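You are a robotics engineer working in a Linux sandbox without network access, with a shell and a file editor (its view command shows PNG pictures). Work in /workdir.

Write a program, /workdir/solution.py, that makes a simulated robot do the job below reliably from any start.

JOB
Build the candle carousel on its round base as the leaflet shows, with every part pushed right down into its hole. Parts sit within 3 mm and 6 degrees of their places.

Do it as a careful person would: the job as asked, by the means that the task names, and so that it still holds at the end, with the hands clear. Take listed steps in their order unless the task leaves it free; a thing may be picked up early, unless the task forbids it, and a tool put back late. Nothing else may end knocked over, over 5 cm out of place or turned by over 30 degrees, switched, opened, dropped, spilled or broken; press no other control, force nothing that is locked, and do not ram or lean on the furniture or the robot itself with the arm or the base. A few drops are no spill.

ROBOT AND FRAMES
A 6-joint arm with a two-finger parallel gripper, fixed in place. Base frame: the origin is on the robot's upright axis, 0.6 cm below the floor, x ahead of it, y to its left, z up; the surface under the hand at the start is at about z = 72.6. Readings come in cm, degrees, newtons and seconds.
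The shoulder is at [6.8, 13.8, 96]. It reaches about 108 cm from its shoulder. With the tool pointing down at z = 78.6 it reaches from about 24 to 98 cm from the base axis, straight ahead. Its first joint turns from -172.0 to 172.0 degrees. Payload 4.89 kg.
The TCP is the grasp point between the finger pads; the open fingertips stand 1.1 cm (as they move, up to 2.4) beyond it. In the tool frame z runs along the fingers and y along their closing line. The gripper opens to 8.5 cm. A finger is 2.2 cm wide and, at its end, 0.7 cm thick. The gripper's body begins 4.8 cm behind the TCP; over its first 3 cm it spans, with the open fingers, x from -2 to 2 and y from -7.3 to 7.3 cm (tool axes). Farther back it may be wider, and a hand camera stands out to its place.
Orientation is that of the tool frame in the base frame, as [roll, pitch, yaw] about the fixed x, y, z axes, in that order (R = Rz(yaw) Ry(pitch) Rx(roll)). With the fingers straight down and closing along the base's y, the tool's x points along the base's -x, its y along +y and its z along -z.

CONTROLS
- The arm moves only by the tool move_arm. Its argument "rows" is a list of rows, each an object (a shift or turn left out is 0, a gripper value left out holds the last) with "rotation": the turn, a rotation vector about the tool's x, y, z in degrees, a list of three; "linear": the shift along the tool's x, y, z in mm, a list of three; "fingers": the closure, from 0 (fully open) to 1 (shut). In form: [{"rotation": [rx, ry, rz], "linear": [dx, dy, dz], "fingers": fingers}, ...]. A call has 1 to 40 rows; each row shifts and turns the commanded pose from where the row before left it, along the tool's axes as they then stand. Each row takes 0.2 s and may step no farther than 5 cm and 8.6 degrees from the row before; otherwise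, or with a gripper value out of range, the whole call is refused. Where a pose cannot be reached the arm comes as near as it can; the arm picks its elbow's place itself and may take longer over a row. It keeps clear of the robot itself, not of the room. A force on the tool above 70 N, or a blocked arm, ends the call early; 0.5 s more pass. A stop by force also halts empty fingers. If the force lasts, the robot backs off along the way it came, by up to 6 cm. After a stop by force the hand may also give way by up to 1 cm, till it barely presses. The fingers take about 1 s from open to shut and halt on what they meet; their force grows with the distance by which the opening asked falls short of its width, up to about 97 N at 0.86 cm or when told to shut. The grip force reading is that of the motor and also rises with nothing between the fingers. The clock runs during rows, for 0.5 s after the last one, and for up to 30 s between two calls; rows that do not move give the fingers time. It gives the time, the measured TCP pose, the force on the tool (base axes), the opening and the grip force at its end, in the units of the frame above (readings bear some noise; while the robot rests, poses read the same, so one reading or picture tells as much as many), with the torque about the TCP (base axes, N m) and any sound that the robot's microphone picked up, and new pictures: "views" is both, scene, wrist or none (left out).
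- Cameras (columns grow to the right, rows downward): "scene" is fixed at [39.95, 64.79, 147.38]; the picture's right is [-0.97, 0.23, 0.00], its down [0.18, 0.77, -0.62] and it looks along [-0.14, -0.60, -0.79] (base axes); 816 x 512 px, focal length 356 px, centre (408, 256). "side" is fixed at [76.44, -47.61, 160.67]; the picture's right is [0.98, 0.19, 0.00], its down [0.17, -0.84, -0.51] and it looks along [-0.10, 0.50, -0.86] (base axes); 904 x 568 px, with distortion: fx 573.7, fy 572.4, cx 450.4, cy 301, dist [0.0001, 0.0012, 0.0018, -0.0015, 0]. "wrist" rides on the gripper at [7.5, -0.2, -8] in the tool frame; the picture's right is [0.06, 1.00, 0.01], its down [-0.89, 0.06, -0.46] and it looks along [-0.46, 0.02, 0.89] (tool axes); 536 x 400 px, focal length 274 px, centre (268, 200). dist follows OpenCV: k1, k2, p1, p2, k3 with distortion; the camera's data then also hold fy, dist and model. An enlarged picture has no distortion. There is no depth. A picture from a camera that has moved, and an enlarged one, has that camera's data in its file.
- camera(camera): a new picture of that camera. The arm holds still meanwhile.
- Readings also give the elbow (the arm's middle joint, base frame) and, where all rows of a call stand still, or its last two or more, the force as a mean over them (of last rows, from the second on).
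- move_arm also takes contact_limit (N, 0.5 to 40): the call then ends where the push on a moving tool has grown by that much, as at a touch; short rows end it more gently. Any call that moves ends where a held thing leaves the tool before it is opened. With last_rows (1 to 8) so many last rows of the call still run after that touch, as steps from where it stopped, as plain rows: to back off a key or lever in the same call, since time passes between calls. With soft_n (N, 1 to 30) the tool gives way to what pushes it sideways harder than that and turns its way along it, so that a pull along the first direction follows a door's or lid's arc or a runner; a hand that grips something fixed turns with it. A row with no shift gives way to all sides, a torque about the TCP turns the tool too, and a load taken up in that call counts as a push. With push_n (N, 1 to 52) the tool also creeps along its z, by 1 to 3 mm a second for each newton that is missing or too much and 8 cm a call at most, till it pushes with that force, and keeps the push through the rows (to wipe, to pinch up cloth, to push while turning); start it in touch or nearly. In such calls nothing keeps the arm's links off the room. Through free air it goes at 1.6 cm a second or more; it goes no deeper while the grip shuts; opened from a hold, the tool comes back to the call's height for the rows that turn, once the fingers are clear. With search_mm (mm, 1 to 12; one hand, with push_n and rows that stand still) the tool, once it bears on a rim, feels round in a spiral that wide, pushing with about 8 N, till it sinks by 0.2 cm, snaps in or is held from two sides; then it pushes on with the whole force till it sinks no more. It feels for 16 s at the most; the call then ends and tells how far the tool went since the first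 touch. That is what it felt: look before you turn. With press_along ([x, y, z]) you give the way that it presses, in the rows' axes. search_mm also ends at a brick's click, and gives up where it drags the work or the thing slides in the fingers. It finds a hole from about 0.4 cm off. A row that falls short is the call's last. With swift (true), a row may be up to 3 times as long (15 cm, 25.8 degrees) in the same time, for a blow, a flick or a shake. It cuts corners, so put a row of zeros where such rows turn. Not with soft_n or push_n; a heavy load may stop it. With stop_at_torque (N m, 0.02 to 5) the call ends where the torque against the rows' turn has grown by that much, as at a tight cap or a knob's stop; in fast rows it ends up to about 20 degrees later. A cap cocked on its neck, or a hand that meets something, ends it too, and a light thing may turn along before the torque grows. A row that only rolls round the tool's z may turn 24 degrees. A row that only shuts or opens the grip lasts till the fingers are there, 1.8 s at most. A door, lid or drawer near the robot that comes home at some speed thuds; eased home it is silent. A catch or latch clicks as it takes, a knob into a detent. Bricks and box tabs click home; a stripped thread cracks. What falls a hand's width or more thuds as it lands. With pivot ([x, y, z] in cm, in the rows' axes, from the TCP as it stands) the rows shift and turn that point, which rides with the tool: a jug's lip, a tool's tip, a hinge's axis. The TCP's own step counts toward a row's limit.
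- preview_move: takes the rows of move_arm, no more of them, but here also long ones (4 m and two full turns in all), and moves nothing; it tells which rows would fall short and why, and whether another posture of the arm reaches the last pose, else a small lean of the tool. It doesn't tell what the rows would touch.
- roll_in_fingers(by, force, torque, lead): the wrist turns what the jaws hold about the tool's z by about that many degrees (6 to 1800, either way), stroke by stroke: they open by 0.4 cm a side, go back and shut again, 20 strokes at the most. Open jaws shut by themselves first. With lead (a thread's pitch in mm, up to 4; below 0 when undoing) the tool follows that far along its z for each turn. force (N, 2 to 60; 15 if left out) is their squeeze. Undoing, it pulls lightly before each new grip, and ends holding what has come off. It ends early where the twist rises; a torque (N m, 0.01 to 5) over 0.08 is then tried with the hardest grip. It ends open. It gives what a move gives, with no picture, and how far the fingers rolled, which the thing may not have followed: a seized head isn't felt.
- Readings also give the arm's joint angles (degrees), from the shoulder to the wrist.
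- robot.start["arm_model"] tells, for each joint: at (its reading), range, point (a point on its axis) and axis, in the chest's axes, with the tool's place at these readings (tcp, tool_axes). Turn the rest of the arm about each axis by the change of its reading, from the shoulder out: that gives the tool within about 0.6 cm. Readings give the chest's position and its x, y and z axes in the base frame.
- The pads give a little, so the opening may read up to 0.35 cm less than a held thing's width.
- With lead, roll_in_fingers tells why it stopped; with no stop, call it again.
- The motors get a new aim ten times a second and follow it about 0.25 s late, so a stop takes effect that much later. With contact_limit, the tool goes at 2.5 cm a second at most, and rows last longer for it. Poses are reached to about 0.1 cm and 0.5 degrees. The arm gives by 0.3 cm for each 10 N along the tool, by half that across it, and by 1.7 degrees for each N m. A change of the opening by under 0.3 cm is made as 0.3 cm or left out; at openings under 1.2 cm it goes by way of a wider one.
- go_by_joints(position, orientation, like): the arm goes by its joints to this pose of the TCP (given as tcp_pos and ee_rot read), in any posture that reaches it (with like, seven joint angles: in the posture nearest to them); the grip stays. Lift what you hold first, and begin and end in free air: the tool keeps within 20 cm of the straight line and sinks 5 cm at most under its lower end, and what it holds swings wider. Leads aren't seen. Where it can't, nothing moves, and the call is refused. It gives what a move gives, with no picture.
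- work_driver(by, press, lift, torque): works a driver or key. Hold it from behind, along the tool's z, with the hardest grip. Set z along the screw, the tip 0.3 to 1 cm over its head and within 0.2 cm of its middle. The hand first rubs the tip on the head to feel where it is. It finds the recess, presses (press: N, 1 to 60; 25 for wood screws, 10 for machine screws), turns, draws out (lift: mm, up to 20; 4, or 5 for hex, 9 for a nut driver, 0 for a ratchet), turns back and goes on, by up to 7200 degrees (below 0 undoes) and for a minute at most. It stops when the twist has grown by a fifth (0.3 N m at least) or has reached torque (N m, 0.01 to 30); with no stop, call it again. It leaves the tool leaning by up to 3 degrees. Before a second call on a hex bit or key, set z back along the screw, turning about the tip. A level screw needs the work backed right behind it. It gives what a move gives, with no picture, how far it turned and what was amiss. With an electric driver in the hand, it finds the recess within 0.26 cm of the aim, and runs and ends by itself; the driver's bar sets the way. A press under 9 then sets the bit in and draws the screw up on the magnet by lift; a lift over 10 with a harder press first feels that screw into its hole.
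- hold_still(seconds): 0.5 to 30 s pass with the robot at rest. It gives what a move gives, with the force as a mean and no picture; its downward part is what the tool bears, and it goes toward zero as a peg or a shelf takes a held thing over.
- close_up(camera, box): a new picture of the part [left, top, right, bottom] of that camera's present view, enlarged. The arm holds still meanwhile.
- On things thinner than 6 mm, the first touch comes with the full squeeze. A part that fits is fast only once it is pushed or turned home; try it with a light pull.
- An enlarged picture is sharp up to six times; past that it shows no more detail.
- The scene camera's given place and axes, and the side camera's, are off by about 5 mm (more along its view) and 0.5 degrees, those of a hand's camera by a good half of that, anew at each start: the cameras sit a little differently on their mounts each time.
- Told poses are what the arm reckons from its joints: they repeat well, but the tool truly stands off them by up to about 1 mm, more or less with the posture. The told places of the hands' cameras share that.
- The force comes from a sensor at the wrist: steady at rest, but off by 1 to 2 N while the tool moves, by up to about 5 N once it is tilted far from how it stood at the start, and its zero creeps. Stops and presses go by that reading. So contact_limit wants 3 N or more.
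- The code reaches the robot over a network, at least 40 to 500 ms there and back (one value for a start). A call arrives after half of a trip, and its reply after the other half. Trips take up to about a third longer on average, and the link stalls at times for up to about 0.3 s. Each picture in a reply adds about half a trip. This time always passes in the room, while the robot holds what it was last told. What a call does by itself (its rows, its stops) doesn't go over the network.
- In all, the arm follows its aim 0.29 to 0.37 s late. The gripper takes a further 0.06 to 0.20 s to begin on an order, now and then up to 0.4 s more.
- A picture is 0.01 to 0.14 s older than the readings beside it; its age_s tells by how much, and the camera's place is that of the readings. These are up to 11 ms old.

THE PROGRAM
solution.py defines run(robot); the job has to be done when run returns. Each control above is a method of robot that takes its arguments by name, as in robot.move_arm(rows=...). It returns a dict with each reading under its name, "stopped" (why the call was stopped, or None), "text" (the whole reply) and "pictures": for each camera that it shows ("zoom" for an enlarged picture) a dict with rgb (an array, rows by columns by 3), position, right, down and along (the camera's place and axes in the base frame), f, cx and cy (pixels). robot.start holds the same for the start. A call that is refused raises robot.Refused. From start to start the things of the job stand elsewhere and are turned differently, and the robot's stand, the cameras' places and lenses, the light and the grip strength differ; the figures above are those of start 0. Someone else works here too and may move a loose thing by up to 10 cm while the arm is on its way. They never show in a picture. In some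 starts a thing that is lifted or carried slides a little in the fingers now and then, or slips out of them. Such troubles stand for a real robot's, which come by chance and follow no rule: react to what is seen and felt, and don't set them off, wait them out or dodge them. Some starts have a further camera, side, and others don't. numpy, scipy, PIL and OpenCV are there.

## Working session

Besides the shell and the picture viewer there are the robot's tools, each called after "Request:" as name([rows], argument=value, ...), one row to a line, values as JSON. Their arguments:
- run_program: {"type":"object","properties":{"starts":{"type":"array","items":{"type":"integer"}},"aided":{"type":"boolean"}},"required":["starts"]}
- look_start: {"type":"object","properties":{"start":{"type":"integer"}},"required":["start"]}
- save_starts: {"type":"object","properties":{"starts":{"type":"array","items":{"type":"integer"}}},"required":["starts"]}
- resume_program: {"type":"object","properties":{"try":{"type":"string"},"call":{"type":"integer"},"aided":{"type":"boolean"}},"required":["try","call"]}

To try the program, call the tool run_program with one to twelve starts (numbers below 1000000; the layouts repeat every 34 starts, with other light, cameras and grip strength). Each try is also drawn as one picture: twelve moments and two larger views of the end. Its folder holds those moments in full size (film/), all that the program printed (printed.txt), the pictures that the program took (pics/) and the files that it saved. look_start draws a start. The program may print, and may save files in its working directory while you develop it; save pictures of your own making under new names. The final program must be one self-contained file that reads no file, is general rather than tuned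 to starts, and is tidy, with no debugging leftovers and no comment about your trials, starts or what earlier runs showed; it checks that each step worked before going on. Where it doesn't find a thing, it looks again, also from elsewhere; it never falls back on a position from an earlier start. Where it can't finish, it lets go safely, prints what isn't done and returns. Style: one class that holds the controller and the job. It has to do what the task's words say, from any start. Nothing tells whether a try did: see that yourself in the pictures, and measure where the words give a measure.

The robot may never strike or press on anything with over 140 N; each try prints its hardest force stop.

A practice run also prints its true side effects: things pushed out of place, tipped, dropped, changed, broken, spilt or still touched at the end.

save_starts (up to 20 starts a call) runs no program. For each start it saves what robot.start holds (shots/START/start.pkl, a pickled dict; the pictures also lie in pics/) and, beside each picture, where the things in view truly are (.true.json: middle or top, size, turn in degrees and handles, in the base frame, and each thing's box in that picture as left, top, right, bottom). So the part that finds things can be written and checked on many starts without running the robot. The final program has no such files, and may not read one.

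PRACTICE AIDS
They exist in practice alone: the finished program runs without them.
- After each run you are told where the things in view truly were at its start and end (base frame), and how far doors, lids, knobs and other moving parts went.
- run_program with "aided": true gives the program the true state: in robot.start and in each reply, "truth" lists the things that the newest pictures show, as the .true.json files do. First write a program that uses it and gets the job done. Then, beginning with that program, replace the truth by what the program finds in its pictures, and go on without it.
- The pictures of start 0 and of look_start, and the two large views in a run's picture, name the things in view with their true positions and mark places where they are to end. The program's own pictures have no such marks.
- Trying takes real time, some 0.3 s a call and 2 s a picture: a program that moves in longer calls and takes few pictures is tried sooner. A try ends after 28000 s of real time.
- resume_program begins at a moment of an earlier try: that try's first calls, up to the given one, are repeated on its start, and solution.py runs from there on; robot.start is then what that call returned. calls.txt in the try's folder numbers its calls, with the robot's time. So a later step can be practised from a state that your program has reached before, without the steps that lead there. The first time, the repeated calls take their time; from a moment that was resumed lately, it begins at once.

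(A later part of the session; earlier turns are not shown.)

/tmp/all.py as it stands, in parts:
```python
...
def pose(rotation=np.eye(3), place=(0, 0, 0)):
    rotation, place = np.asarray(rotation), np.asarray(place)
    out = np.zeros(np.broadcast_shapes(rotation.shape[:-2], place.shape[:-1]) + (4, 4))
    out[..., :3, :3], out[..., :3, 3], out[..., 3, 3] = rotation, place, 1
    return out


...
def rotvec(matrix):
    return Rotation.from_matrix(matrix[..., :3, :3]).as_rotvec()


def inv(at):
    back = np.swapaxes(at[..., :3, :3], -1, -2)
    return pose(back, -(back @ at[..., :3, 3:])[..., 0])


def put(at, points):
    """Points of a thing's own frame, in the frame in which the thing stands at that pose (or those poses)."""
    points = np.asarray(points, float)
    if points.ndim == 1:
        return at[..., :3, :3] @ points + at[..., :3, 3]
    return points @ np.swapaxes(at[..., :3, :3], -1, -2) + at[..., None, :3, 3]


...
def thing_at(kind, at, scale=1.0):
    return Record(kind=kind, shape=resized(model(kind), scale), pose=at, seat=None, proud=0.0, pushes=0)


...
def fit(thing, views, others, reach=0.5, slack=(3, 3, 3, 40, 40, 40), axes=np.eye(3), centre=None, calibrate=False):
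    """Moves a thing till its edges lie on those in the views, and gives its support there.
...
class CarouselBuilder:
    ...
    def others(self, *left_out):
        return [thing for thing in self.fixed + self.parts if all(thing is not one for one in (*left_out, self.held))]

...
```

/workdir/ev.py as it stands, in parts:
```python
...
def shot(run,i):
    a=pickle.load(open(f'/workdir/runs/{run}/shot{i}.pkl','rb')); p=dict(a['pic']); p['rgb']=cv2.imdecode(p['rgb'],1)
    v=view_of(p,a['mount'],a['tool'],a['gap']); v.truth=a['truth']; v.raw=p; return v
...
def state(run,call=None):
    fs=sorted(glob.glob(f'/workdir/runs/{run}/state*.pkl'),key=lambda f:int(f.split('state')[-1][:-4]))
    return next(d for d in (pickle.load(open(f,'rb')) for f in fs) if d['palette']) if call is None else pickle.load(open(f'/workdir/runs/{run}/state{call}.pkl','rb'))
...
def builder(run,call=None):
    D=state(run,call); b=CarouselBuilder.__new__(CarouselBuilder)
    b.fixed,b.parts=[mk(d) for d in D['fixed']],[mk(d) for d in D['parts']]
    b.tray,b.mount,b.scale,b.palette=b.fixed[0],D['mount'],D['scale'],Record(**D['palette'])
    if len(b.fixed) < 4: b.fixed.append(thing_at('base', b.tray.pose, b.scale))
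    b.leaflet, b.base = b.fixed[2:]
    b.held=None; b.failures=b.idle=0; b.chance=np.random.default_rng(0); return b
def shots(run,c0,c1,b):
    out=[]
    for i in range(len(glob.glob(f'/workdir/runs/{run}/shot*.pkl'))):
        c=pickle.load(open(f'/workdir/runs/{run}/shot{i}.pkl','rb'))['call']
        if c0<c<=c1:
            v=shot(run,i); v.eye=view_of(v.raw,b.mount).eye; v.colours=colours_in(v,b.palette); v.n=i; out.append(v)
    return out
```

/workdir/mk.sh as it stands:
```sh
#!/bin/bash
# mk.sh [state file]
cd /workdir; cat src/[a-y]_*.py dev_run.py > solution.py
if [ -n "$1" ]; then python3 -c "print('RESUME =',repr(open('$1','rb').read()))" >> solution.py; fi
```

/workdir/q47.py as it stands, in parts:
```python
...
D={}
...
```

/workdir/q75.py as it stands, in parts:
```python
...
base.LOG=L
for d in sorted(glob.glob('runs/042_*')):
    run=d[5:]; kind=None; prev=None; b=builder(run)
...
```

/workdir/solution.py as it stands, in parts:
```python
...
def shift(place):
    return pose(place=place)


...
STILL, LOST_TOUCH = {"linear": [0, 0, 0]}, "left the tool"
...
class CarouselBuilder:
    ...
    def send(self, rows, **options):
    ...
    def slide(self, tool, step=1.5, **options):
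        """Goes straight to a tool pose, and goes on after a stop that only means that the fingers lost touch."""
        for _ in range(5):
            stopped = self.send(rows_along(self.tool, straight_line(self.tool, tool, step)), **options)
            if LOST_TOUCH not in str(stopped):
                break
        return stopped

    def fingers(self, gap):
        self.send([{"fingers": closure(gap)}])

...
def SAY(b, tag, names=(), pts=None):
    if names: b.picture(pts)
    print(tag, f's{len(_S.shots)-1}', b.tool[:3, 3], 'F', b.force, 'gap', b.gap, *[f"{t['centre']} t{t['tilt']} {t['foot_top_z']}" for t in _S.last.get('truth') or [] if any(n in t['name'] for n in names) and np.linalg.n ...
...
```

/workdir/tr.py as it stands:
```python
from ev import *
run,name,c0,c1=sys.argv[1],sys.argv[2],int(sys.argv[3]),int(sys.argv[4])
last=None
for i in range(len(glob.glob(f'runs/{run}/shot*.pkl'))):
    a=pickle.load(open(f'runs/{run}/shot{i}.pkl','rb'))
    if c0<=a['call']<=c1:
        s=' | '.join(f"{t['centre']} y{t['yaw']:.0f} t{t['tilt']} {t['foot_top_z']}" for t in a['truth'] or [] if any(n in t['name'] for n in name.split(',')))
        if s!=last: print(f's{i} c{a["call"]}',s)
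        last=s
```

View /workdir/runs/044_start6023/film.png

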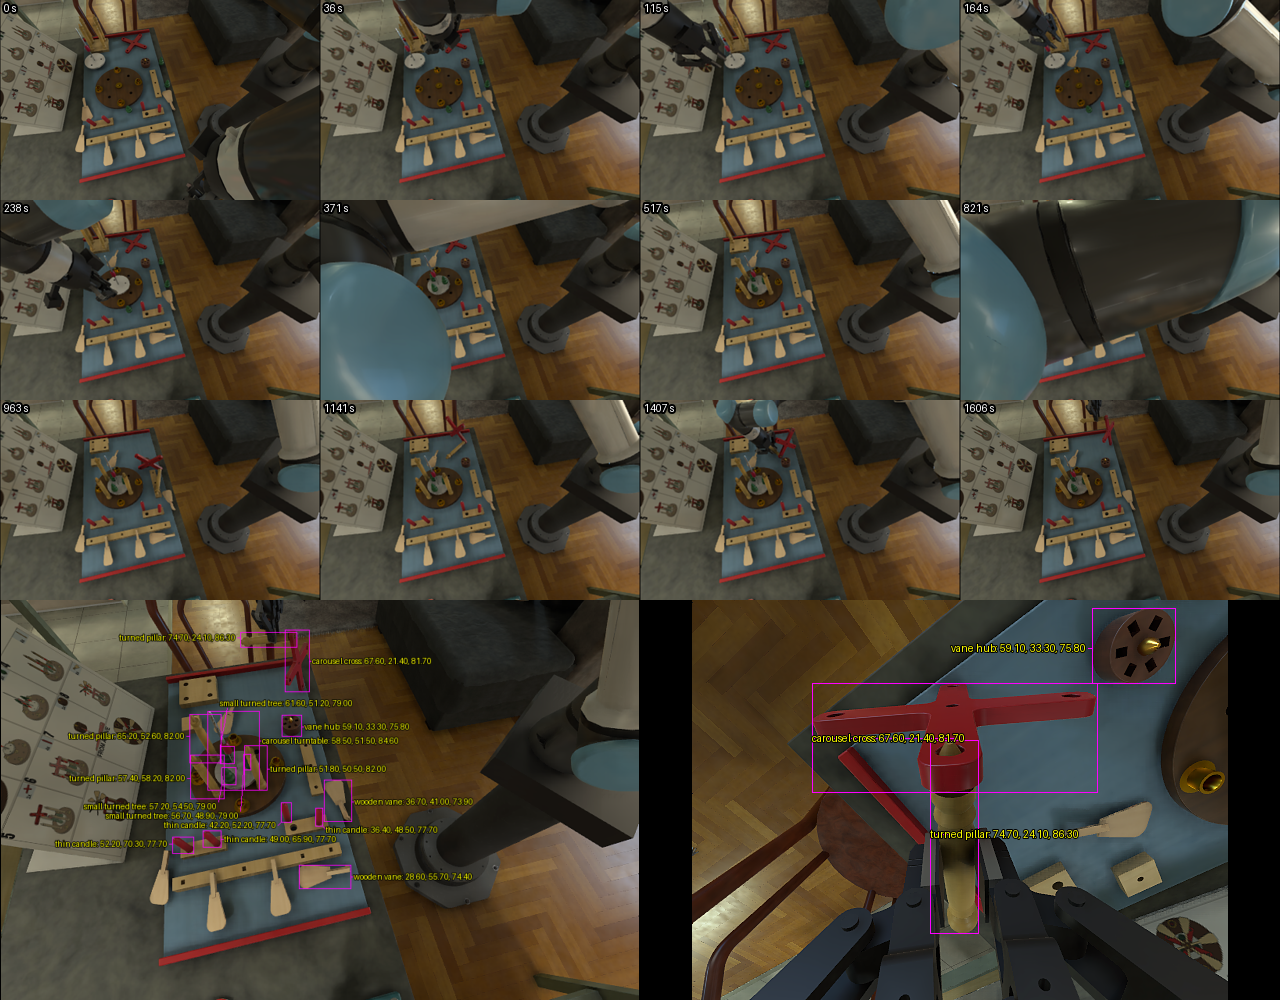

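```bash
cd /workdir; sed -n '/^116 /,/^133 /p' runs/044_start6023/log.txt | cut -c1-220; sed -n '352,372p' runs/044_start6023/calls.txt | cut -c1-260; python3 tr.py 044_start6023 cross 340 520 | head -20; python3 ev.py 044_start6023 125 127 129 130
```

```text
116 c334 before support=0.71 move=[0.03 0.03 0.00] tilt=0.04 cost=0.93 skew=0.00 grip=[0.00 0.00 2.20] axis=[-0.00 0.00 -1.00]
117 c337 shut error=[0.02 0.00 -0.05] gap=0.00 force=[0.17 -0.77 -0.16] squeeze=24.60
118 c339 grip slid=False support=[0.61 0.61] move=[0.07 -0.01 0.00] turn=[0.20 -0.04 0.11]
119 c342 grip slid=False support=[0.55 0.55] move=[-0.00 0.05 0.00] turn=[-0.04 -0.03 0.03]
120 c344 holder support=0.77 samples=162 move=[0.02 0.01 -0.03] turn=[0.00 0.00 -0.01]
121 c344 grip slid=False support=[0.55 0.55] move=[0.01 -0.01 -0.00] turn=[-0.04 -0.06 -0.01]
122 c345 holder support=0.68 samples=163 move=[-0.01 -0.04 0.01] turn=[-0.08 0.13 0.00]
123 c349 down nudge=[0.00 0.00 0.00] off=[0.02 0.03 -0.53] force=[0.58 -0.51 -1.64]
124 c352 push off=[0.04 -0.00 4.87] force=[0.38 -0.31 4.56] gap=5.21 squeeze=83.90
125 c353 grip slid=False support=[0.52 0.52] move=[-0.01 -0.03 -0.00] turn=[0.05 -0.03 -0.01]
126 c354 push off=[0.03 -0.02 1.96] force=[-0.22 -0.21 3.96] gap=5.21 squeeze=83.40
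127 c355 grip slid=False support=[0.51 0.51] move=[-0.00 0.05 0.00] turn=[0.04 -0.05 0.07]
128 c356 push off=[-0.04 0.02 0.08] force=[0.08 0.19 5.76] gap=5.21 squeeze=82.80
129 c357 grip slid=True support=[0.46 0.60] move=[0.00 -0.04 0.15] turn=[-0.24 0.05 0.12]
130 c358 ease off=-0.03 force=[0.68 -0.11 2.36]
131 c364 NOTE top=0.90 down=-0.08
132 c367 TROUBLE what=the hand met something
== cross 0 call 367 parts 20 real 949 cpu 125
133 c433 review kind=base support=0.53 first=0.53 moved=0.03
352 610.0 s move_arm
353 610.1 s close_up
354 613.3 s move_arm
355 613.4 s close_up
356 616.1 s move_arm
357 616.3 s close_up
358 618.5 s move_arm
359 619.7 s move_arm
360 621.4 s move_arm
361 624.2 s move_arm
362 627.0 s move_arm
363 627.1 s close_up
364 628.8 s move_arm
365 629.0 s preview_move
366 631.3 s move_arm
367 632.7 s move_arm
368 632.9 s preview_move
369 637.0 s move_arm
370 637.1 s close_up
371 637.4 s preview_move
372 639.4 s move_arm
s85 c342 [58.3, 51.5, 97.0] y99 t0 [96.5, 97.6]
s86 c344 [60.2, 53.8, 95.9] y99 t0 [95.4, 96.4]
s88 c353 [58.6, 51.5, 93.6] y99 t0 [93.1, 94.1]
s89 c355 [58.6, 51.5, 90.7] y99 t1 [90.1, 91.3]
s90 c357 [58.5, 51.5, 88.8] y99 t0 [88.2, 89.3]
s91 c363 [58.1, 51.7, 95.9] y99 t2 [95.1, 96.8]
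s92 c370 [88.0, 30.8, 103.3] y167 t29 [97.7, 109.0]
s93 c373 [84.9, 36.6, 105.6] y-174 t15 [102.6, 108.6]
s94 c376 [81.8, 42.3, 106.0] y-168 t8 [104.3, 107.7]
s95 c379 [74.0, 20.0, 101.9] y152 t16 [98.4, 105.4]
s96 c382 [77.8, 34.0, 96.1] y-139 t17 [93.1, 99.0]
s97 c385 [84.4, 40.8, 102.4] y173 t14 [99.7, 105.0]
s98 c388 [70.7, 50.9, 99.7] y144 t31 [93.7, 105.6]
s99 c391 [52.0, 44.2, 97.6] y155 t38 [91.4, 103.9]
s100 c394 [52.5, 54.5, 99.3] y-167 t27 [94.2, 104.5]
s101 c397 [50.2, 34.2, 101.6] y106 t15 [98.4, 104.8]
s102 c400 [70.0, 58.1, 102.8] y-173 t10 [100.8, 104.7]
s103 c403 [48.0, 67.6, 98.2] y167 t36 [92.6, 103.8]
s104 c406 [43.4, 77.6, 102.7] y-161 t7 [100.8, 104.6]
s105 c409 [40.1, 71.1, 101.3] y151 t21 [97.7, 104.9]Traceback (most recent call last):
  File "/workdir/ev.py", line 18, in <module>
    v,th,al,e=event(run,int(a)); ims.append(overlay(v,th,[t for t in al if all(t.kind!=q.kind or apart(t.shape,t.pose,q.pose)>1.5 for q in th)],2)); lab.append(a+e['tag'])
              ~~~~~^^^^^^^^^^^^
  File "/workdir/ev.py", line 11, in event
    e=pickle.load(open(f'/workdir/runs/{run}/ev{n}.pkl','rb')); v=shot(run,e['shot']); v.colours=colours_in(v,Record(**state(run)['palette']))
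                  ~~~~^^^^^^^^^^^^^^^^^^^^^^^^^^^^^^^^^^^^^^^
FileNotFoundError: [Errno 2] No such file or directory: '/workdir/runs/044_start6023/ev130.pkl'
```

```bash
cd /workdir && python3 ev.py 044_start6023 s84 s90 s91 s92 044_start6022 s89 s90; python3 tr.py 044_start6023 pillar 356 371 | cut -c1-400; python3 - <<'E'
from ev import *
for i in (90,91,92):
    v=shot('044_start6023',i); print(v.tool[:3,3], v.gap)
print(state('044_start6023')['scale'])
E
```

```text
s90 c357 [57.4, 58.2, 82.0] y32 t0 [74.0, 90.0] | [65.2, 52.6, 82.0] y-104 t0 [74.0, 89.9] | [51.8, 50.4, 82.0] y7 t0 [74.0, 89.9] | [59.6, 44.8, 82.0] y-161 t0 [74.0, 90.0]
s91 c363 [57.4, 58.2, 82.0] y32 t0 [74.0, 89.9] | [65.2, 52.6, 82.0] y-104 t0 [74.0, 89.9] | [51.8, 50.4, 82.0] y7 t0 [74.0, 89.9] | [59.3, 45.0, 89.0] y-162 t2 [81.0, 97.0]
s92 c370 [57.4, 58.2, 82.0] y32 t0 [74.0, 89.9] | [65.2, 52.6, 82.0] y-104 t0 [74.0, 89.9] | [51.8, 50.4, 82.0] y7 t0 [74.0, 89.9] | [94.2, 32.8, 96.0] y-99 t31 [88.5, 103.5]
[58.46 51.58 90.59] 5.21
[58.53 51.48 97.56] 6.26
[ 88.12  29.94 104.97] 5.21
0.9986001982369751
```

View /workdir/v/a.png

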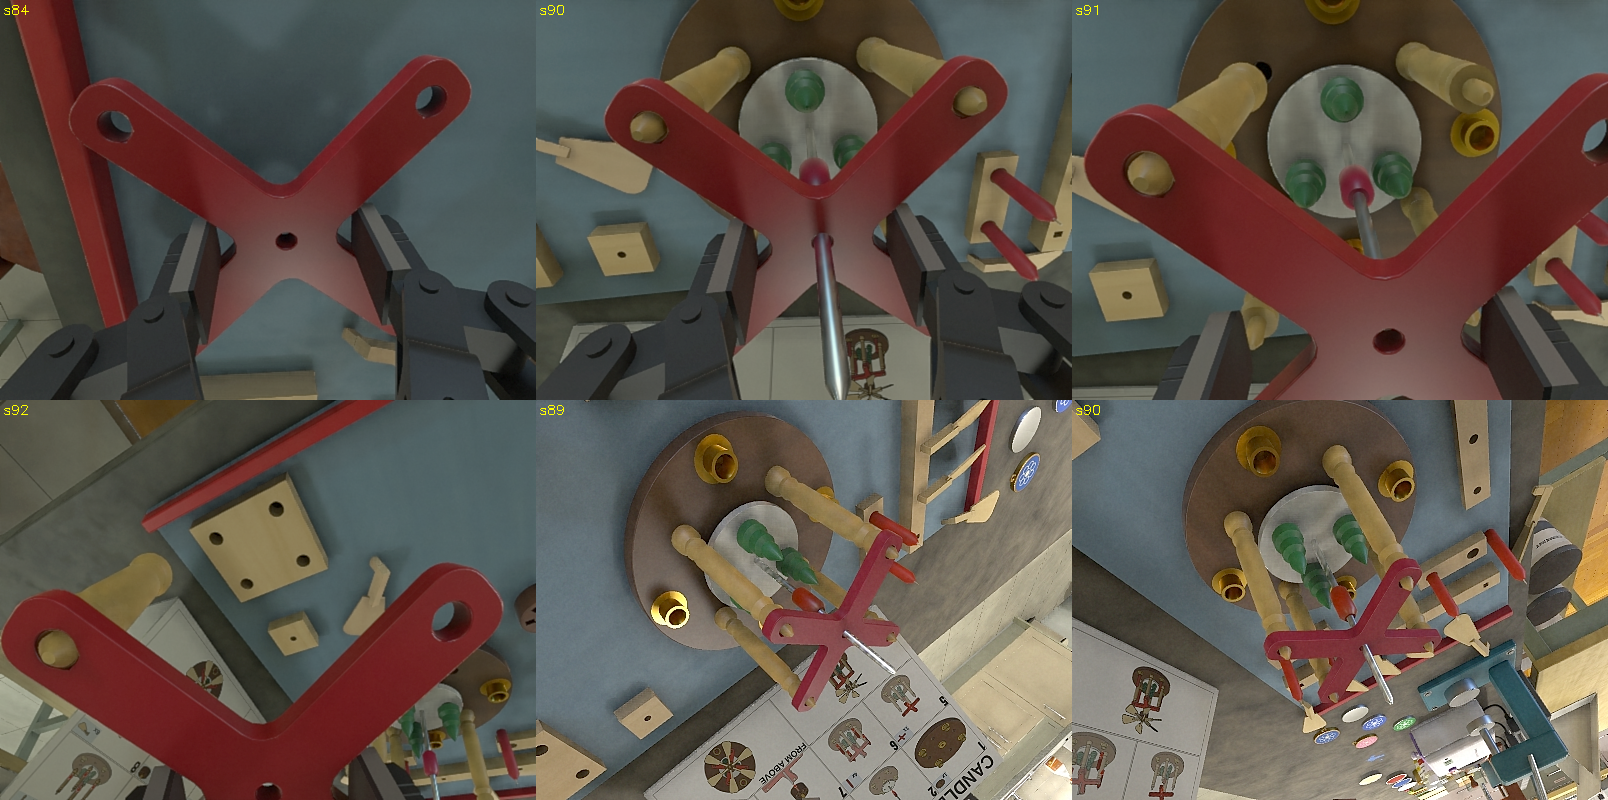

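```bash
cd /workdir && ./mk.sh runs/044_start6023/state330.pkl; cat >> solution.py <<'E'
def EXP(b):
    b.ready=True
    t0=b.tool; N=('cross',)
    def S(tag): b.send([STILL]*2); SAY(b,tag,N)
    S('start')
    b.fingers(6.26); S('open')
    for d in (0.2,0.4,0.6,0.8,1.0,1.3):
        b.slide(shift(-d*Z)@t0,0.1,contact_limit=30); S(f'down {d}')
    for d in (0.5,0,-0.4,-0.8):
        b.slide(shift(-d*Z)@t0,0.1); S(f'up {d}')
E
```

```text
(no output)
```

Request:
resume_program(try="044_start6023", call=358, aided=true)

```text
start 6023: the program ran to its end; ended at 653 s after 36 calls; force stops 0; side effects: the hand isn't clear of carousel cross; picture: runs/045_start6023/film.png
truly, at the start (base frame, cm): carousel turntable middle [78.7, 49.8, 84.0], turned 86.0 degrees; small turned tree middle [46.3, 56.7, 76.7], turned -95.0 degrees; small turned tree middle [42.5, 36.1, 75.8], turned -44.0 degrees; small turned tree middle [53.4, 27.7, 75.8], turned 15.0 degrees; turned pillar middle [82.7, 40.3, 82.0], turned 22.0 degrees; turned pillar middle [86.4, 45.4, 82.0], turned -46.0 degrees; turned pillar middle [87.1, 37.1, 82.0], turned 13.0 degrees; turned pillar middle [90.8, 42.2, 82.0], turned 143.0 degrees; carousel cross middle [74.2, 27.0, 74.2], turned 105.0 degrees; thin candle middle [36.4, 48.5, 77.7], turned 116.0 degrees; thin candle middle [42.2, 52.2, 77.7], turned -168.0 degrees; thin candle middle [49.0, 65.9, 77.7], turned 80.0 degrees; thin candle middle [52.2, 70.3, 77.7], turned 82.0 degrees; vane hub middle [59.0, 33.5, 75.8], turned 122.0 degrees; wooden vane middle [36.7, 41.0, 73.9], turned -31.0 degrees; wooden vane middle [28.6, 55.7, 74.4], turned 49.0 degrees
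truly, at the end (base frame, cm): carousel turntable middle [58.5, 51.5, 84.6], turned 85.0 degrees; small turned tree middle [57.1, 54.4, 79.0], turned -60.0 degrees; small turned tree middle [56.7, 48.9, 79.0], turned 111.0 degrees; small turned tree middle [61.7, 51.3, 79.0], turned 110.0 degrees; turned pillar middle [57.4, 58.2, 82.0], turned 32.0 degrees; turned pillar middle [65.2, 52.6, 82.0], turned -104.0 degrees; turned pillar middle [51.8, 50.4, 82.0], turned 8.0 degrees; turned pillar middle [59.6, 44.8, 82.0], turned -162.0 degrees; carousel cross middle [58.5, 51.5, 88.8], turned 99.0 degrees; thin candle middle [36.4, 48.5, 77.7], turned 116.0 degrees; thin candle middle [42.2, 52.2, 77.7], turned -168.0 degrees; thin candle middle [49.0, 65.9, 77.7], turned 80.0 degrees; thin candle middle [52.2, 70.3, 77.7], turned 82.0 degrees; vane hub middle [59.0, 33.5, 75.8], turned 122.0 degrees; wooden vane middle [36.7, 41.0, 73.9], turned -31.0 degrees; wooden vane middle [28.6, 55.7, 74.4], turned 49.0 degrees
start s0 [58.47 51.56 90.58] F [ 0.03 -0.27  1.84] gap 5.21 [58.5, 51.5, 88.8] t0 [88.2, 89.3]
open s1 [58.48 51.56 90.47] F [ 0.42 -0.64 -1.57] gap 6.26 [58.1, 51.8, 88.9] t1 [88.2, 89.6]
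down 0.2 s2 [58.52 51.56 90.36] F [ 0.59 -1.12 -0.27] gap 6.26 [58.1, 51.8, 88.9] t0 [88.3, 89.4]
down 0.4 s3 [58.43 51.55 90.33] F [ 0.74 -1.17  1.79] gap 6.26 [58.0, 51.8, 88.8] t0 [88.3, 89.3]
down 0.6 s4 [58.45 51.55 89.88] F [-0.43 -0.61  0.25] gap 6.26 [58.4, 51.6, 88.8] t0 [88.2, 89.3]
down 0.8 s5 [58.44 51.55 89.81] F [-0.13 -0.96 -0.65] gap 6.26 [58.4, 51.6, 88.8] t0 [88.2, 89.3]
down 1.0 s6 [58.54 51.65 89.8 ] F [-0.64 -1.18  4.79] gap 6.26 [58.5, 51.6, 88.8] t0 [88.2, 89.3]
down 1.3 s7 [58.5  51.6  89.79] F [-1.01 -1.2  14.27] gap 6.26 [58.5, 51.6, 88.8] t0 [88.2, 89.3]
up 0.5 s8 [58.43 51.47 89.79] F [-0.57  0.05  8.9 ] gap 6.26 [58.5, 51.5, 88.8] t0 [88.2, 89.3]
up 0 s9 [58.46 51.47 90.06] F [ 0.05 -0.42 -0.53] gap 6.26 [58.5, 51.5, 88.8] t0 [88.3, 89.3]
up -0.4 s10 [58.53 51.53 90.92] F [ 0.18 -0.63 -1.31] gap 6.26 [58.5, 51.5, 88.8] t0 [88.3, 89.3]
up -0.8 s11 [58.47 51.59 91.4 ] F [-0.1  -0.57 -0.79] gap 6.26 [58.5, 51.5, 88.8] t0 [88.3, 89.3]
```

```bash
cd /workdir && cat > q76.py <<'E'
from ev import *
for d in sorted(glob.glob('runs/042_*')+glob.glob('runs/044_*')):
    run=d[5:]; D=state(run); b=builder(run)
    vs=shots(run,0,90,b); T={}
    for v in vs[:26]:
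        for t in v.truth or []: T[(t['name'],tuple(np.round(t['centre'])))]=t
    tt=[t for t in T.values() if 'turntable' in t['name']][0]
    err=[]
    for p in b.parts:
        if p.kind in('candle','pillar'):
            c=put(p.pose,(3.98 if p.kind=='candle' else 8)*b.scale*Z)
            t=min(T.values(),key=lambda t:np.linalg.norm(np.array(t['centre'])-c)); err.append(c-t['centre'])
    sup=[float(l.split('support=')[1].split()[0]) for l in open(d+'/log.txt') if 'kind=base' in l]
    print(run,'scale %.3f true %.3f'%(b.scale,tt['size'][2]/20),'mount',D['mount'][:3,3].round(2),np.degrees(rotvec(D['mount'])).round(2),'err',np.median(err,0).round(2),'base',np.median(sup).round(2), 'f',vs[0].f)
E
OMP_NUM_THREADS=1 python3 q76.py
```

```text
042_start374 scale 0.968 true 0.970 mount [ 0.04 -0.09 -0.19] [-0.38  0.13 -0.04] err [ 0.01 -0.03  0.01] base 0.61 f 290.5
042_start4175 scale 0.998 true 1.000 mount [ 0.09  0.14 -0.33] [ 0.11  0.08 -0.22] err [-0.02  0.01 -0.04] base 0.64 f 246.1
042_start5004 scale 0.953 true 0.955 mount [-0.27 -0.31  0.35] [ 0.02 -0.38 -0.26] err [-0.03 -0.05  0.06] base 0.61 f 285.5
042_start5008 scale 0.942 true 0.945 mount [ 0.01 -0.05  0.39] [ 0.01 -0.12  0.15] err [ 0.01 -0.05 -0.01] base 0.6 f 269.3
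042_start5022 scale 0.940 true 0.945 mount [ 0.3   0.14 -0.81] [-0.02 -0.11  0.2 ] err [-0.04  0.15  0.07] base 0.53 f 253.8
042_start5024 scale 0.969 true 0.970 mount [ 0.01 -0.18  0.08] [0.41 0.15 0.09] err [ 0.01 -0.12 -0.02] base 0.63 f 259.7
042_start5026 scale 0.995 true 1.000 mount [0.3  0.19 0.01] [ 0.16 -0.02 -0.35] err [-0.05  0.08  0.01] base 0.65 f 238.7
042_start5027 scale 0.972 true 0.975 mount [ 0.36 -0.16 -0.06] [ 0.08  0.23 -0.19] err [-0.04  0.01 -0.03] base 0.65 f 244.9
042_start784 scale 1.002 true 1.005 mount [ 0.12 -0.1   0.07] [-0.12 -0.02 -0.03] err [0.02 0.05 0.12] base 0.56 f 274.8
044_start6019 scale 0.973 true 0.975 mount [-0.18 -0.19  0.22] [-0.01 -0.31  0.11] err [ 0.11 -0.08  0.1 ] base 0.38 f 299.8
044_start6022 scale 0.978 true 0.980 mount [-0.03  0.09  0.25] [ 0.03  0.23 -0.23] err [0.01 0.04 0.  ] base 0.56 f 248.8
044_start6023 scale 0.999 true 1.000 mount [0.25 0.08 0.03] [-0.05 -0.1   0.06] err [-0.09  0.06 -0.  ] base 0.68 f 249.7
044_start6026 scale 0.929 true 0.930 mount [-0.25  0.01 -0.1 ] [-0.33  0.04  0.19] err [ 0.12  0.   -0.11] base 0.63 f 246.4
044_start6027 scale 0.927 true 0.930 mount [-0.02  0.11 -0.11] [-0.02  0.07  0.01] err [0.02 0.01 0.01] base 0.56 f 243.6
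044_start6029 scale 0.983 true 0.985 mount [-0.34 -0.23 -1.04] [-0.26  0.06  0.13] err [ 0.05 -0.    0.04] base 0.59 f 276.5
044_start6030 scale 0.995 true 1.000 mount [-0.01 -0.14 -0.26] [-0.05  0.05 -0.12] err [ 0.07 -0.03  0.02] base 0.6 f 285.3
044_start6031 scale 0.939 true 0.940 mount [-0.16 -0.05 -0.04] [-0.13 -0.15  0.31] err [-0.04  0.01  0.  ] base 0.6 f 255.4
044_start6032 scale 0.944 true 0.945 mount [-0.19 -0.24  0.49] [ 0.16 -0.37  0.11] err [-0.06 -0.03  0.15] base 0.57 f 255.4
```

```bash
cd /workdir && python3 ev.py 044_start6019 141 400 559 233 s3 s20; sed -n '/^383 /,/^422 /p' runs/044_start6019/log.txt | cut -c1-150 | grep -v "^==" | head -42
```

```text
383 c861 push off=[-0.08 -0.10 0.10] force=[-4.80 0.05 12.87]
384 c862 ease off=0.00 force=[-1.28 -2.31 2.25]
385 c876 review kind=base support=0.34 first=0.32 moved=0.03
386 c876 review kind=turntable support=0.39 samples=569 moved=0.67
387 c876 review kind=tree support=0.38 samples=471 moved=0.27
388 c876 review kind=tree support=0.37 samples=582 moved=0.14
389 c876 review kind=tree support=0.31 samples=441 moved=0.62
390 c876 review kind=pillar support=0.40 samples=616 moved=0.14
391 c876 review kind=pillar support=0.51 samples=623 moved=0.12
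392 c876 review kind=pillar support=0.45 samples=582 moved=0.07
393 c876 review kind=pillar support=0.35 samples=629 moved=0.28
394 c876 review kind=cross support=0.38 samples=898 moved=0.03
395 c876 review kind=candle support=0.42 samples=569 moved=0.46
396 c876 review kind=candle support=0.53 samples=303 moved=0.32
397 c876 review kind=candle support=0.49 samples=400 moved=0.38
398 c876 review kind=candle support=0.52 samples=308 moved=0.22
399 c876 review kind=hub support=0.42 samples=793 moved=0.16
400 c876 sorted proud=ca-0.05 ca-0.03 ca0.23 ca0.10 cr0.05 tr0.02 tr-0.03 hu-0.01 pi0.03 pi-0.03 pi-0.03 tu0.03 pi0.12 parts=20
401 c942 review kind=base support=0.36 first=0.36 moved=0.11
402 c942 review kind=turntable support=0.42 samples=1936 moved=0.46
403 c942 review kind=tree support=0.41 samples=1975 moved=0.38
404 c942 review kind=tree support=0.42 samples=1718 moved=0.32
405 c942 review kind=tree support=0.07 samples=1097 moved=0.36
406 c942 review kind=pillar support=0.44 samples=1502 moved=0.15
407 c942 review kind=pillar support=0.51 samples=2020 moved=0.31
408 c942 review kind=pillar support=0.51 samples=2455 moved=0.30
409 c942 review kind=pillar support=0.36 samples=1714 moved=0.70
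410 c942 review kind=cross support=0.42 samples=2784 moved=0.12
411 c942 review kind=candle support=0.47 samples=1409 moved=0.35
412 c942 review kind=candle support=0.45 samples=1615 moved=0.25
413 c942 review kind=candle support=0.49 samples=1272 moved=0.40
414 c942 review kind=candle support=0.55 samples=999 moved=0.24
415 c942 review kind=hub support=0.45 samples=1342 moved=0.16
416 c942 review kind=vane support=0.61 samples=1072 moved=0.30
417 c942 review kind=vane support=0.58 samples=1549 moved=0.26
418 c942 review kind=vane support=0.61 samples=1830 moved=0.23
419 c942 review kind=vane support=0.59 samples=1973 moved=0.22
420 c942 review kind=vane support=0.61 samples=2488 moved=0.20
421 c942 review kind=vane support=0.63 samples=2696 moved=0.21
422 c942 sorted proud=ca0.11 ca0.13 ca0.08 cr0.07 tr-0.03 tr-0.02 hu-0.04 pi0.06 pi0.04 pi-0.01 tu0.01 pi0.14 parts=19
```

View /workdir/v/a.png

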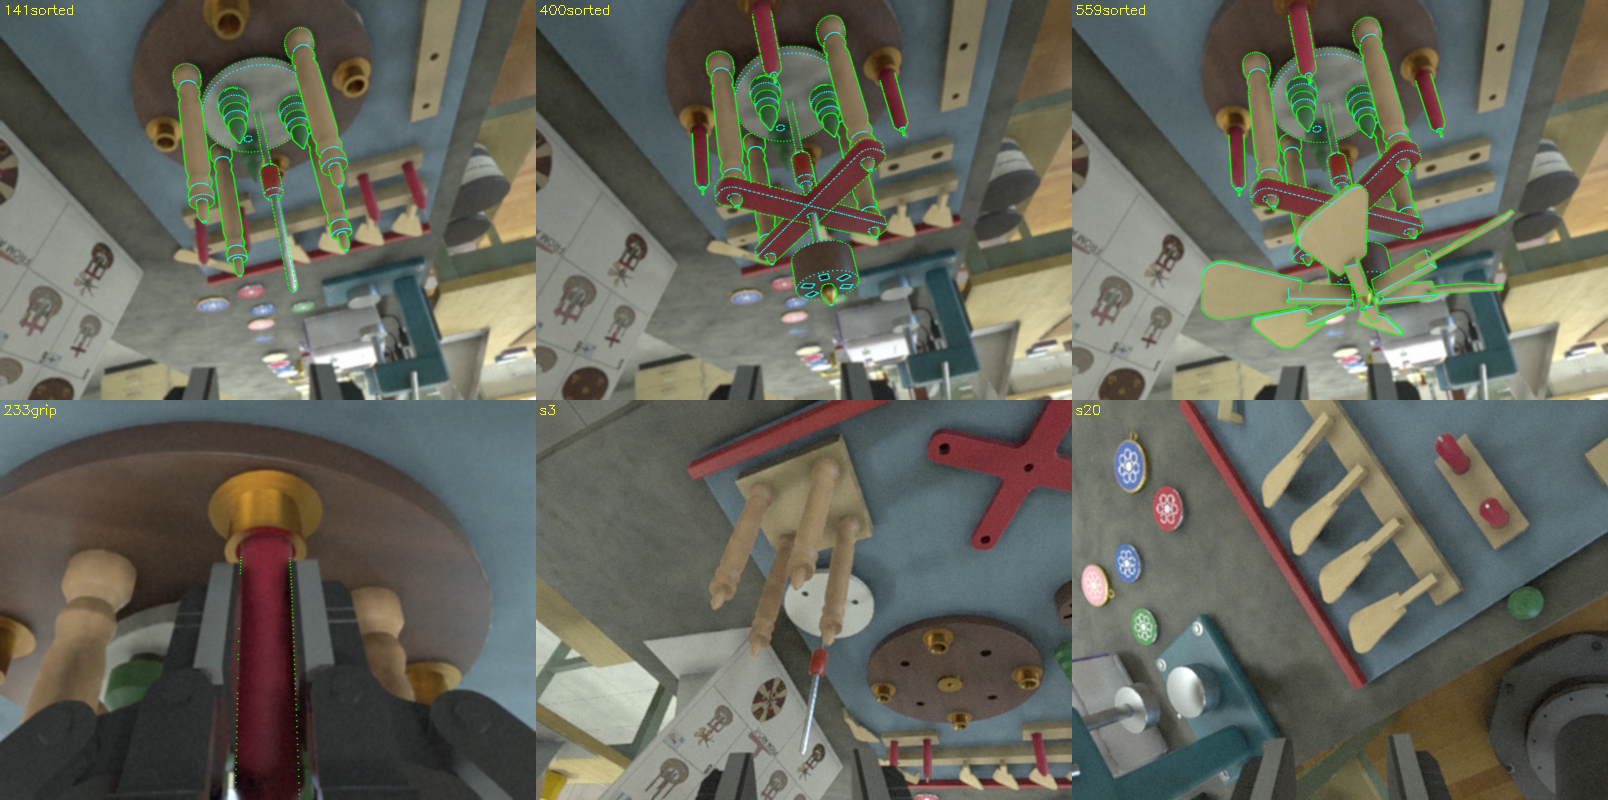

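```bash
cd /workdir; cat > q77.py <<'E'
from ev import *
for run,c0,c1 in [('044_start6019',862,876),('044_start6019',900,942),('042_start5022',724,737),('044_start6032',672,686)]:
    b=builder(run,c1); vs=shots(run,c0,c1,b); print(run,len(vs),'grain',np.round([v.grain for v in vs[:4]],2))
    for v in vs:
        out=[]
        for th in (b.base,b.tray):
            t=thing_at(th.kind,th.pose,b.scale); r0=fit(t,[v],b.others(th),0.1,(0,0,0,0,0,0))
            r=fit(t,[v],b.others(th),0.5,(0.3,0.3,0.3,0,0,0.5),v.eye[:3,:3])
            out+=['%.2f>%.2f n%3d'%(r0.support,r.support,r.samples),(v.eye[:3,:3].T@(t.pose-th.pose)[:3,3]).round(2),np.degrees(v.eye[:3,2]@rotvec(t.pose@inv(th.pose))).round(2)]
        print(v.n,int(v.f),*out)
E
OMP_NUM_THREADS=1 python3 q77.py
```

```text
044_start6019 4 grain [3.72 3.24 3.66 3.59]
231 424 0.20>0.43 n157 [0.07 0.24 0.06] -0.03 0.49>0.63 n151 [-0.02  0.15 -0.09] 0.14
232 424 0.37>0.47 n116 [-0.01  0.04  0.13] -0.06 0.57>0.62 n181 [-0.06  0.01 -0.16] 0.17
233 426 0.30>0.45 n119 [ 0.07 -0.14  0.05] -0.11 0.38>0.58 n183 [ 0.1  -0.28  0.02] 0.22
234 422 0.37>0.42 n148 [ 0.02 -0.1   0.12] -0.09 0.39>0.53 n152 [ 0.13 -0.16  0.27] 0.24
044_start6019 14 grain [2.86 2.99 2.94 2.94]
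243 389 0.47>0.58 n129 [ 0.06 -0.05  0.09] -0.07 0.39>0.56 n175 [-0.05 -0.16  0.18] 0.31
244 389 0.45>0.44 n168 [-0.02  0.01 -0.04] -0.09 0.42>0.53 n230 [ 0.   -0.1  -0.15] 0.17
245 388 0.44>0.47 n134 [-0.01 -0.04  0.11] -0.12 0.53>0.68 n170 [ 0.15 -0.05  0.16] 0.32
246 389 0.21>0.46 n152 [-0.14 -0.16  0.01] -0.0 0.43>0.65 n219 [-0.12  0.03 -0.06] 0.52
247 389 0.43>0.49 n 71 [-0.09 -0.06 -0.04] -0.1 0.46>0.66 n212 [-0.06  0.06  0.16] 0.28
248 391 0.34>0.45 n123 [-0.05 -0.12 -0.02] -0.04 0.31>0.63 n233 [-0.16  0.14 -0.16] 0.53
249 357 0.43>0.43 n 10 [-0.03  0.02  0.  ] -0.0 0.43>0.60 n237 [ 0.04  0.09 -0.04] 0.4
250 389 0.27>0.39 n108 [-0.12 -0.01  0.01] -0.18 0.37>0.63 n203 [0.03 0.07 0.08] 0.35
251 388 0.29>0.51 n159 [-0.07  0.21 -0.01] -0.08 0.37>0.67 n223 [ 0.09  0.08 -0.07] 0.55
252 391 0.43>0.47 n148 [ 0.05  0.   -0.17] -0.03 0.47>0.69 n212 [ 0.02 -0.14  0.16] 0.41
253 426 0.19>0.43 n158 [0.04 0.27 0.02] -0.08 0.46>0.63 n152 [-0.03  0.17 -0.1 ] 0.16
254 424 0.41>0.46 n118 [0.   0.03 0.1 ] -0.06 0.57>0.64 n181 [-0.05  0.   -0.19] 0.15
255 424 0.34>0.44 n120 [ 0.06 -0.11  0.07] -0.09 0.40>0.59 n180 [ 0.11 -0.25  0.03] 0.2
256 423 0.37>0.41 n149 [ 0.03 -0.09  0.14] -0.06 0.41>0.56 n151 [ 0.14 -0.16  0.29] 0.26
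042_start5022 5 grain [1.34 2.07 1.84 2.33]
178 622 0.37>0.50 n100 [ 0.   -0.06 -0.06] 0.09 0.29>0.40 n117 [-0.11 -0.11  0.09] -0.15
179 431 0.23>0.61 n169 [-0.01 -0.27 -0.03] 0.08 0.24>0.66 n144 [-0.1  -0.37  0.11] -0.04
180 433 0.55>0.64 n134 [-0.   -0.04 -0.05] -0.0 0.60>0.66 n187 [-0.05 -0.05 -0.06] -0.15
181 432 0.55>0.61 n145 [-0.01  0.1  -0.08] 0.04 0.63>0.74 n193 [-0.06  0.15 -0.21] -0.04
182 432 0.55>0.59 n162 [-0.02  0.06 -0.01] 0.08 0.65>0.66 n169 [0.01 0.03 0.04] -0.14
044_start6032 4 grain [2.98 2.99 2.95 2.89]
158 418 0.36>0.60 n160 [0.11 0.1  0.02] -0.04 0.50>0.61 n148 [0.04 0.1  0.03] -0.07
159 418 0.53>0.58 n134 [ 0.04 -0.04  0.02] 0.13 0.68>0.72 n186 [-0.02 -0.06 -0.  ] -0.03
160 416 0.54>0.60 n138 [ 0.03 -0.05 -0.01] 0.07 0.65>0.74 n190 [ 0.02 -0.09 -0.06] 0.09
161 417 0.51>0.55 n147 [ 0.04 -0.01  0.03] 0.09 0.54>0.67 n161 [ 0.11 -0.03  0.05] 0.15
```

```bash
cd /workdir && for r in 6027 6029; do grep -B14 -A1 TROUBLE runs/044_start$r/log.txt | cut -c1-150; python3 lg.py 044_start$r | grep -A2 TROUBLE | cut -c1-250 | tail -2; done; sed -n 1,12p runs/044_start6019/log.txt | cut -c1-200; grep -B3 TROUBLE runs/042_start5027/log.txt runs/042_start5008/log.txt -h | cut -c1-200
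```

```text
119 c330 sorted proud=tu0.00 tr0.00 tr0.01 tr-0.05 pi0.05 pi0.04 pi0.02 pi0.03 parts=20
== cross 0 call 330 parts 20 real 970 cpu 123
120 c334 before support=0.70 move=[-0.01 0.01 0.00] tilt=0.17 cost=1.65 skew=0.00 grip=[0.00 0.00 2.36] axis=[-0.00 0.00 -1.00]
121 c337 shut error=[-0.00 -0.01 -0.06] gap=-0.05 force=[-0.13 0.00 0.50] squeeze=16.70
122 c339 grip slid=False support=[0.58 0.58] move=[0.01 -0.02 -0.00] turn=[-0.00 -0.06 0.08]
123 c342 grip slid=False support=[0.59 0.59] move=[0.01 0.01 0.00] turn=[-0.04 0.00 -0.03]
124 c344 holder support=0.70 samples=161 move=[0.02 0.03 -0.07] turn=[0.00 0.00 -0.04]
125 c344 grip slid=False support=[0.56 0.56] move=[-0.02 0.02 0.00] turn=[0.04 0.01 -0.00]
126 c345 holder support=0.69 samples=161 move=[-0.00 0.01 0.03] turn=[-0.12 -0.05 -0.00]
127 c349 down nudge=[0.00 0.00 0.00] off=[-0.03 0.03 -0.24] force=[-0.01 -0.24 0.31]
128 c352 push off=[0.04 0.06 5.63] force=[-1.41 -0.74 21.21] gap=5.00 squeeze=28.70
129 c353 grip slid=False support=[0.56 0.56] move=[0.00 -0.03 0.00] turn=[-0.03 0.00 0.03]
130 c354 push off=[0.03 -0.03 2.12] force=[-0.31 0.26 24.21] gap=4.95 squeeze=26.90
131 c355 grip slid=True support=[0.08 0.19] move=[0.29 -0.10 0.47] turn=[0.99 -0.98 -0.72]
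132 c360 TROUBLE what=the cross isn't seen in the fingers
== cross 0 call 360 parts 20 real 1059 cpu 126
cros0 c360 low:cross0.10 #154 SORT n9 cr4.69
cand0 c426 #155 t1 $0.0 p4.72/3 p4.46/-0 SLID#160[-0.17, 0.0, -0.07] 162 c445 NOTE move=[-0.25 -0.04 0.00] turn=[-0.19 0.52 0.31] 163 c446 NOTE top=0.61 down=4.69 p3.96/24 p3.04/28 p2.06/27 p1.04/27 p0.04/31 p0.04/37 #181 SORT n9 
121 c322 ease off=0.02 force=[-0.03 0.97 -0.35]
122 c327 NOTE move=[-0.07 -0.06 0.00] turn=[0.11 -0.22 0.03]
123 c328 NOTE top=0.61 down=5.91
124 c335 push off=[0.04 -0.00 5.97] force=[0.37 0.54 20.62]
125 c336 push off=[0.08 0.02 5.95] force=[0.83 0.92 37.72]
126 c337 push off=[0.05 0.01 5.22] force=[1.60 0.72 42.11]
127 c338 push off=[-0.06 -0.02 4.33] force=[2.10 0.48 42.20]
128 c339 push off=[0.08 0.01 3.59] force=[2.19 0.71 42.46]
129 c340 push off=[-0.04 -0.00 2.78] force=[2.48 0.45 42.44]
130 c341 push off=[-0.05 -0.07 1.95] force=[2.78 0.98 42.33]
131 c342 push off=[0.01 -0.00 1.13] force=[2.23 0.57 42.23]
132 c343 ease off=0.05 force=[0.94 0.09 8.40]
133 c345 holder support=0.65 samples=143 move=[0.02 0.02 -0.03] turn=[0.00 0.00 0.06]
134 c345 seated support=[0.26] off=[-0.02 -0.01 0.03] turn=[-0.62 0.27 0.04]
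135 c345 TROUBLE what=the cross isn't seen in its hole
== cross 0 call 345 parts 20 real 846 cpu 89
cros0 c345 low:cross0.18 #157 SORT n9 cr1.10
cand0 c411 158 c412 NOTE top=1.08 down=1.10 p1.13/28 p0.32/45 p0.32/52 p0.32/52 163 c423 NOTE stopped=stopped in row 8: the held thing left the tool; the commanded pose is now the measured o #175 SORT n9 cr0.30
== turntable 0 call 1 parts 0 real 1 cpu 0
== turntable 0 call 77 parts 20 real 283 cpu 58
1 c81 before support=0.79 move=[-0.04 0.08 0.00] tilt=8.28 cost=4.68 skew=25.00 grip=[1.90 -0.25 2.33] axis=[-0.00 0.42 -0.91]
2 c84 shut error=[0.05 -0.20 -0.04] gap=-0.38 force=[2.86 2.58 0.35] squeeze=28.60
3 c86 grip slid=False support=[0.47 0.56] move=[-0.10 -0.07 -0.00] turn=[0.67 -0.50 0.33]
4 c103 laid parts=20 moved=2.42
== turntable 0 call 103 parts 20 real 380 cpu 75
== turntable 0 call 103 parts 20 real 385 cpu 80
5 c104 TROUBLE what=there is no clear way to the turntable
== turntable 0 call 104 parts 20 real 391 cpu 81
6 c153 PREVIEW text=would fall short: row 10 (row 10: the arm would meet the robot's body; short by 1.0 cm and 3.0 degrees; no clear posture reaches the last pose from here; it does with the tool turn
7 c154 PREVIEW text=would fall short: row 11 (row 11: the arm would meet the robot's body; short by 1.1 cm and 3.0 degrees; no clear posture reaches the last pose from here; it does with the tool turn
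113 c328 sorted proud=tu0.01 tr0.00 tr-0.02 pi0.02 pi0.03 pi0.01 pi0.03 tr0.01 parts=20
== cross 0 call 328 parts 20 real 817 cpu 116
114 c332 before support=0.73 move=[0.04 0.02 0.00] tilt=0.06 cost=1.47 skew=0.00 grip=[0.00 0.00 2.21] axis=[-0.00 -0.00 -1.00]
115 c335 TROUBLE what=the fingers didn't get the cross
--
289 c606 seated support=[0.69] off=[0.03 -0.01 0.09] turn=[0.58 1.40 -0.04]
== vane 4 call 606 parts 20 real 1677 cpu 157
290 c610 before support=0.73 move=[0.01 -0.03 0.00] tilt=30.36 cost=8.05 skew=0.00 grip=[-1.74 -0.30 2.61] axis=[0.00 0.00 -1.00]
291 c613 TROUBLE what=the fingers didn't get the vane
--
314 c679 sorted proud=tu-0.01 ca0.07 ca0.00 ca0.03 ca0.01 cr0.02 tr0.01 tr0.01 tr0.01 hu-0.01 va0.03 va0.01 va0.04 va0.03 pi0.03 pi0.06 pi0.02 pi0.04 parts=20
== vane 4 call 679 parts 20 real 1807 cpu 193
315 c683 before support=0.69 move=[-0.01 -0.05 0.00] tilt=31.03 cost=8.30 skew=0.00 grip=[-1.74 -0.30 2.61] axis=[0.00 0.00 -1.00]
316 c685 TROUBLE what=the fingers didn't get the vane
```

```bash
cd /workdir && python3 lg.py 044_start6029 | sed -n '12,22p' | cut -c1-330; python3 lg.py 044_start6029 | tail -4 | cut -c1-200; python3 tr.py 044_start6029 cross 300 820; python3 tr.py 044_start6029 pillar 800 820 | tail -1; python3 tr.py 044_start6027 cross 340 460; sed -n '/^114 /,/^121 /p' runs/044_start6029/log.txt | cut -c1-150
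```

```text
cros0 c297 #111 t0 $1.3 d-0.36 p5.90/1 122 c327 NOTE move=[-0.07 -0.06 0.00] turn=[0.11 -0.22 0.03] 123 c328 NOTE top=0.61 down=5.91 p5.97/21 p5.95/38 p5.22/42 p4.33/42 p3.59/42 p2.78/42 p1.95/42 p1.13/42 s0.26 135 c345 TROUBLE what=the cross isn't seen in its hole
cros0 c345 low:cross0.18 #157 SORT n9 cr1.10
cand0 c411 158 c412 NOTE top=1.08 down=1.10 p1.13/28 p0.32/45 p0.32/52 p0.32/52 163 c423 NOTE stopped=stopped in row 8: the held thing left the tool; the commanded pose is now the measured o #175 SORT n9 cr0.30
cand0 c437 176 c438 NOTE top=1.18 down=0.30 p0.25/33 p0.25/38 p0.24/50 p0.24/53 181 c449 NOTE stopped=stopped in row 11: the held thing left the tool; the commanded pose is now the measured  #193 SORT n9 cr0.21
cand0 c463 194 c464 NOTE top=1.18 down=0.21 p0.22/33 p0.21/50 p0.21/52 198 c474 NOTE stopped=stopped in row 11: the held thing left the tool; the commanded pose is now the measured  #210 SORT n9 cr0.19
cand0 c488 #211 t20 $0.4 d-1.38 p0.14/15 p0.12/25 p0.12/36 s0.58
cand1 c513 #224 t20 $0.3 d-1.39 p0.13/13 p0.13/23 p0.14/36 s0.59
cand2 c537 #237 t20 $0.3 d-1.45 p0.07/15 s0.57
cand3 c559 #248 t20 $0.3 d-1.42 p0.11/14 s0.57 #273 SORT n13 cr0.20
hub0 c594 #274 t0 $0.4 d-1.77 p-0.04/13 s0.67 #300 SORT n14 cr0.20
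vane0 c631 #301 t14 $1.9 d-1.31 p-0.05/7 s0.60
vane5 c747 #359 t28 $6.5 d-1.21 p0.00/7 p0.00/8 s0.81 #392 SORT n20 ca0.14 cr0.21
None20 c783 parts 20 real 1794 cpu 193 393 c784 NOTE top=0.85 down=-0.00 p-0.02/11 #417 SORT n20 cr0.19
None20 c805 parts 20 real 1847 cpu 202
None20 c808 parts 20 real 1853 cpu 202
s77 c301 [71.1, 6.2, 74.0] y-167 t0 [73.5, 74.4]
s78 c306 [71.1, 6.1, 76.9] y-167 t0 [76.4, 77.4]
s79 c309 [62.9, 30.9, 96.7] y175 t0 [96.1, 97.3]
s80 c311 [65.0, 32.8, 95.2] y175 t0 [94.7, 95.8]
s81 c312 [65.0, 32.8, 95.3] y175 t0 [94.7, 95.8]
s82 c321 [62.8, 30.9, 94.2] y175 t0 [93.7, 94.7]
s83 c327 [62.6, 30.8, 94.2] y175 t0 [93.6, 94.7]
s84 c345 [62.6, 30.8, 89.3] y175 t2 [88.5, 90.1]
s107 c428 [62.7, 30.9, 88.5] y175 t2 [87.8, 89.3]
s111 c454 [62.6, 30.8, 88.4] y175 t1 [87.8, 89.1]
s115 c479 [62.7, 30.8, 88.4] y175 t1 [87.7, 89.1]
s181 c771 [62.7, 30.9, 88.4] y175 t1 [87.7, 89.1]
s188 c802 [56.1, 31.4, 81.6] y-21 t0 [73.8, 89.4] | [69.3, 30.3, 81.6] y-127 t0 [73.8, 89.5] | [62.1, 24.2, 81.6] y-160 t0 [73.8, 89.4] | [63.3, 37.5, 81.6] y138 t0 [73.8, 89.4]
s86 c342 [64.8, 36.5, 94.9] y-87 t0 [94.4, 95.4]
s87 c344 [66.9, 34.4, 93.1] y-88 t0 [92.6, 93.7]
s89 c353 [64.8, 36.5, 92.0] y-87 t0 [91.5, 92.6]
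s90 c355 [64.8, 36.5, 91.1] y-88 t1 [90.5, 91.8]
s114 c437 [64.8, 36.5, 91.1] y-88 t0 [90.6, 91.6]
s115 c439 [64.9, 36.5, 91.1] y-88 t0 [90.6, 91.6]
s116 c445 [64.7, 36.5, 91.0] y-88 t0 [90.4, 91.5]
114 c309 grip slid=False support=[0.46 0.46] move=[-0.03 0.00 -0.00] turn=[0.02 -0.03 -0.06]
115 c311 holder support=0.69 samples=167 move=[-0.01 0.01 -0.00] turn=[0.00 0.00 -0.05]
116 c311 grip slid=False support=[0.51 0.51] move=[0.01 0.01 -0.00] turn=[0.02 -0.03 0.04]
117 c312 holder support=0.71 samples=165 move=[-0.04 -0.03 0.02] turn=[-0.10 0.11 -0.00]
118 c317 down nudge=[0.00 0.00 0.00] off=[-0.02 0.03 -0.36] force=[-0.73 0.17 1.25]
119 c320 push off=[0.09 0.05 5.90] force=[-0.03 -0.43 1.35] gap=5.20 squeeze=40.60
120 c321 grip slid=False support=[0.47 0.47] move=[0.01 -0.02 -0.00] turn=[-0.01 -0.04 -0.04]
121 c322 ease off=0.02 force=[-0.03 0.97 -0.35]
```

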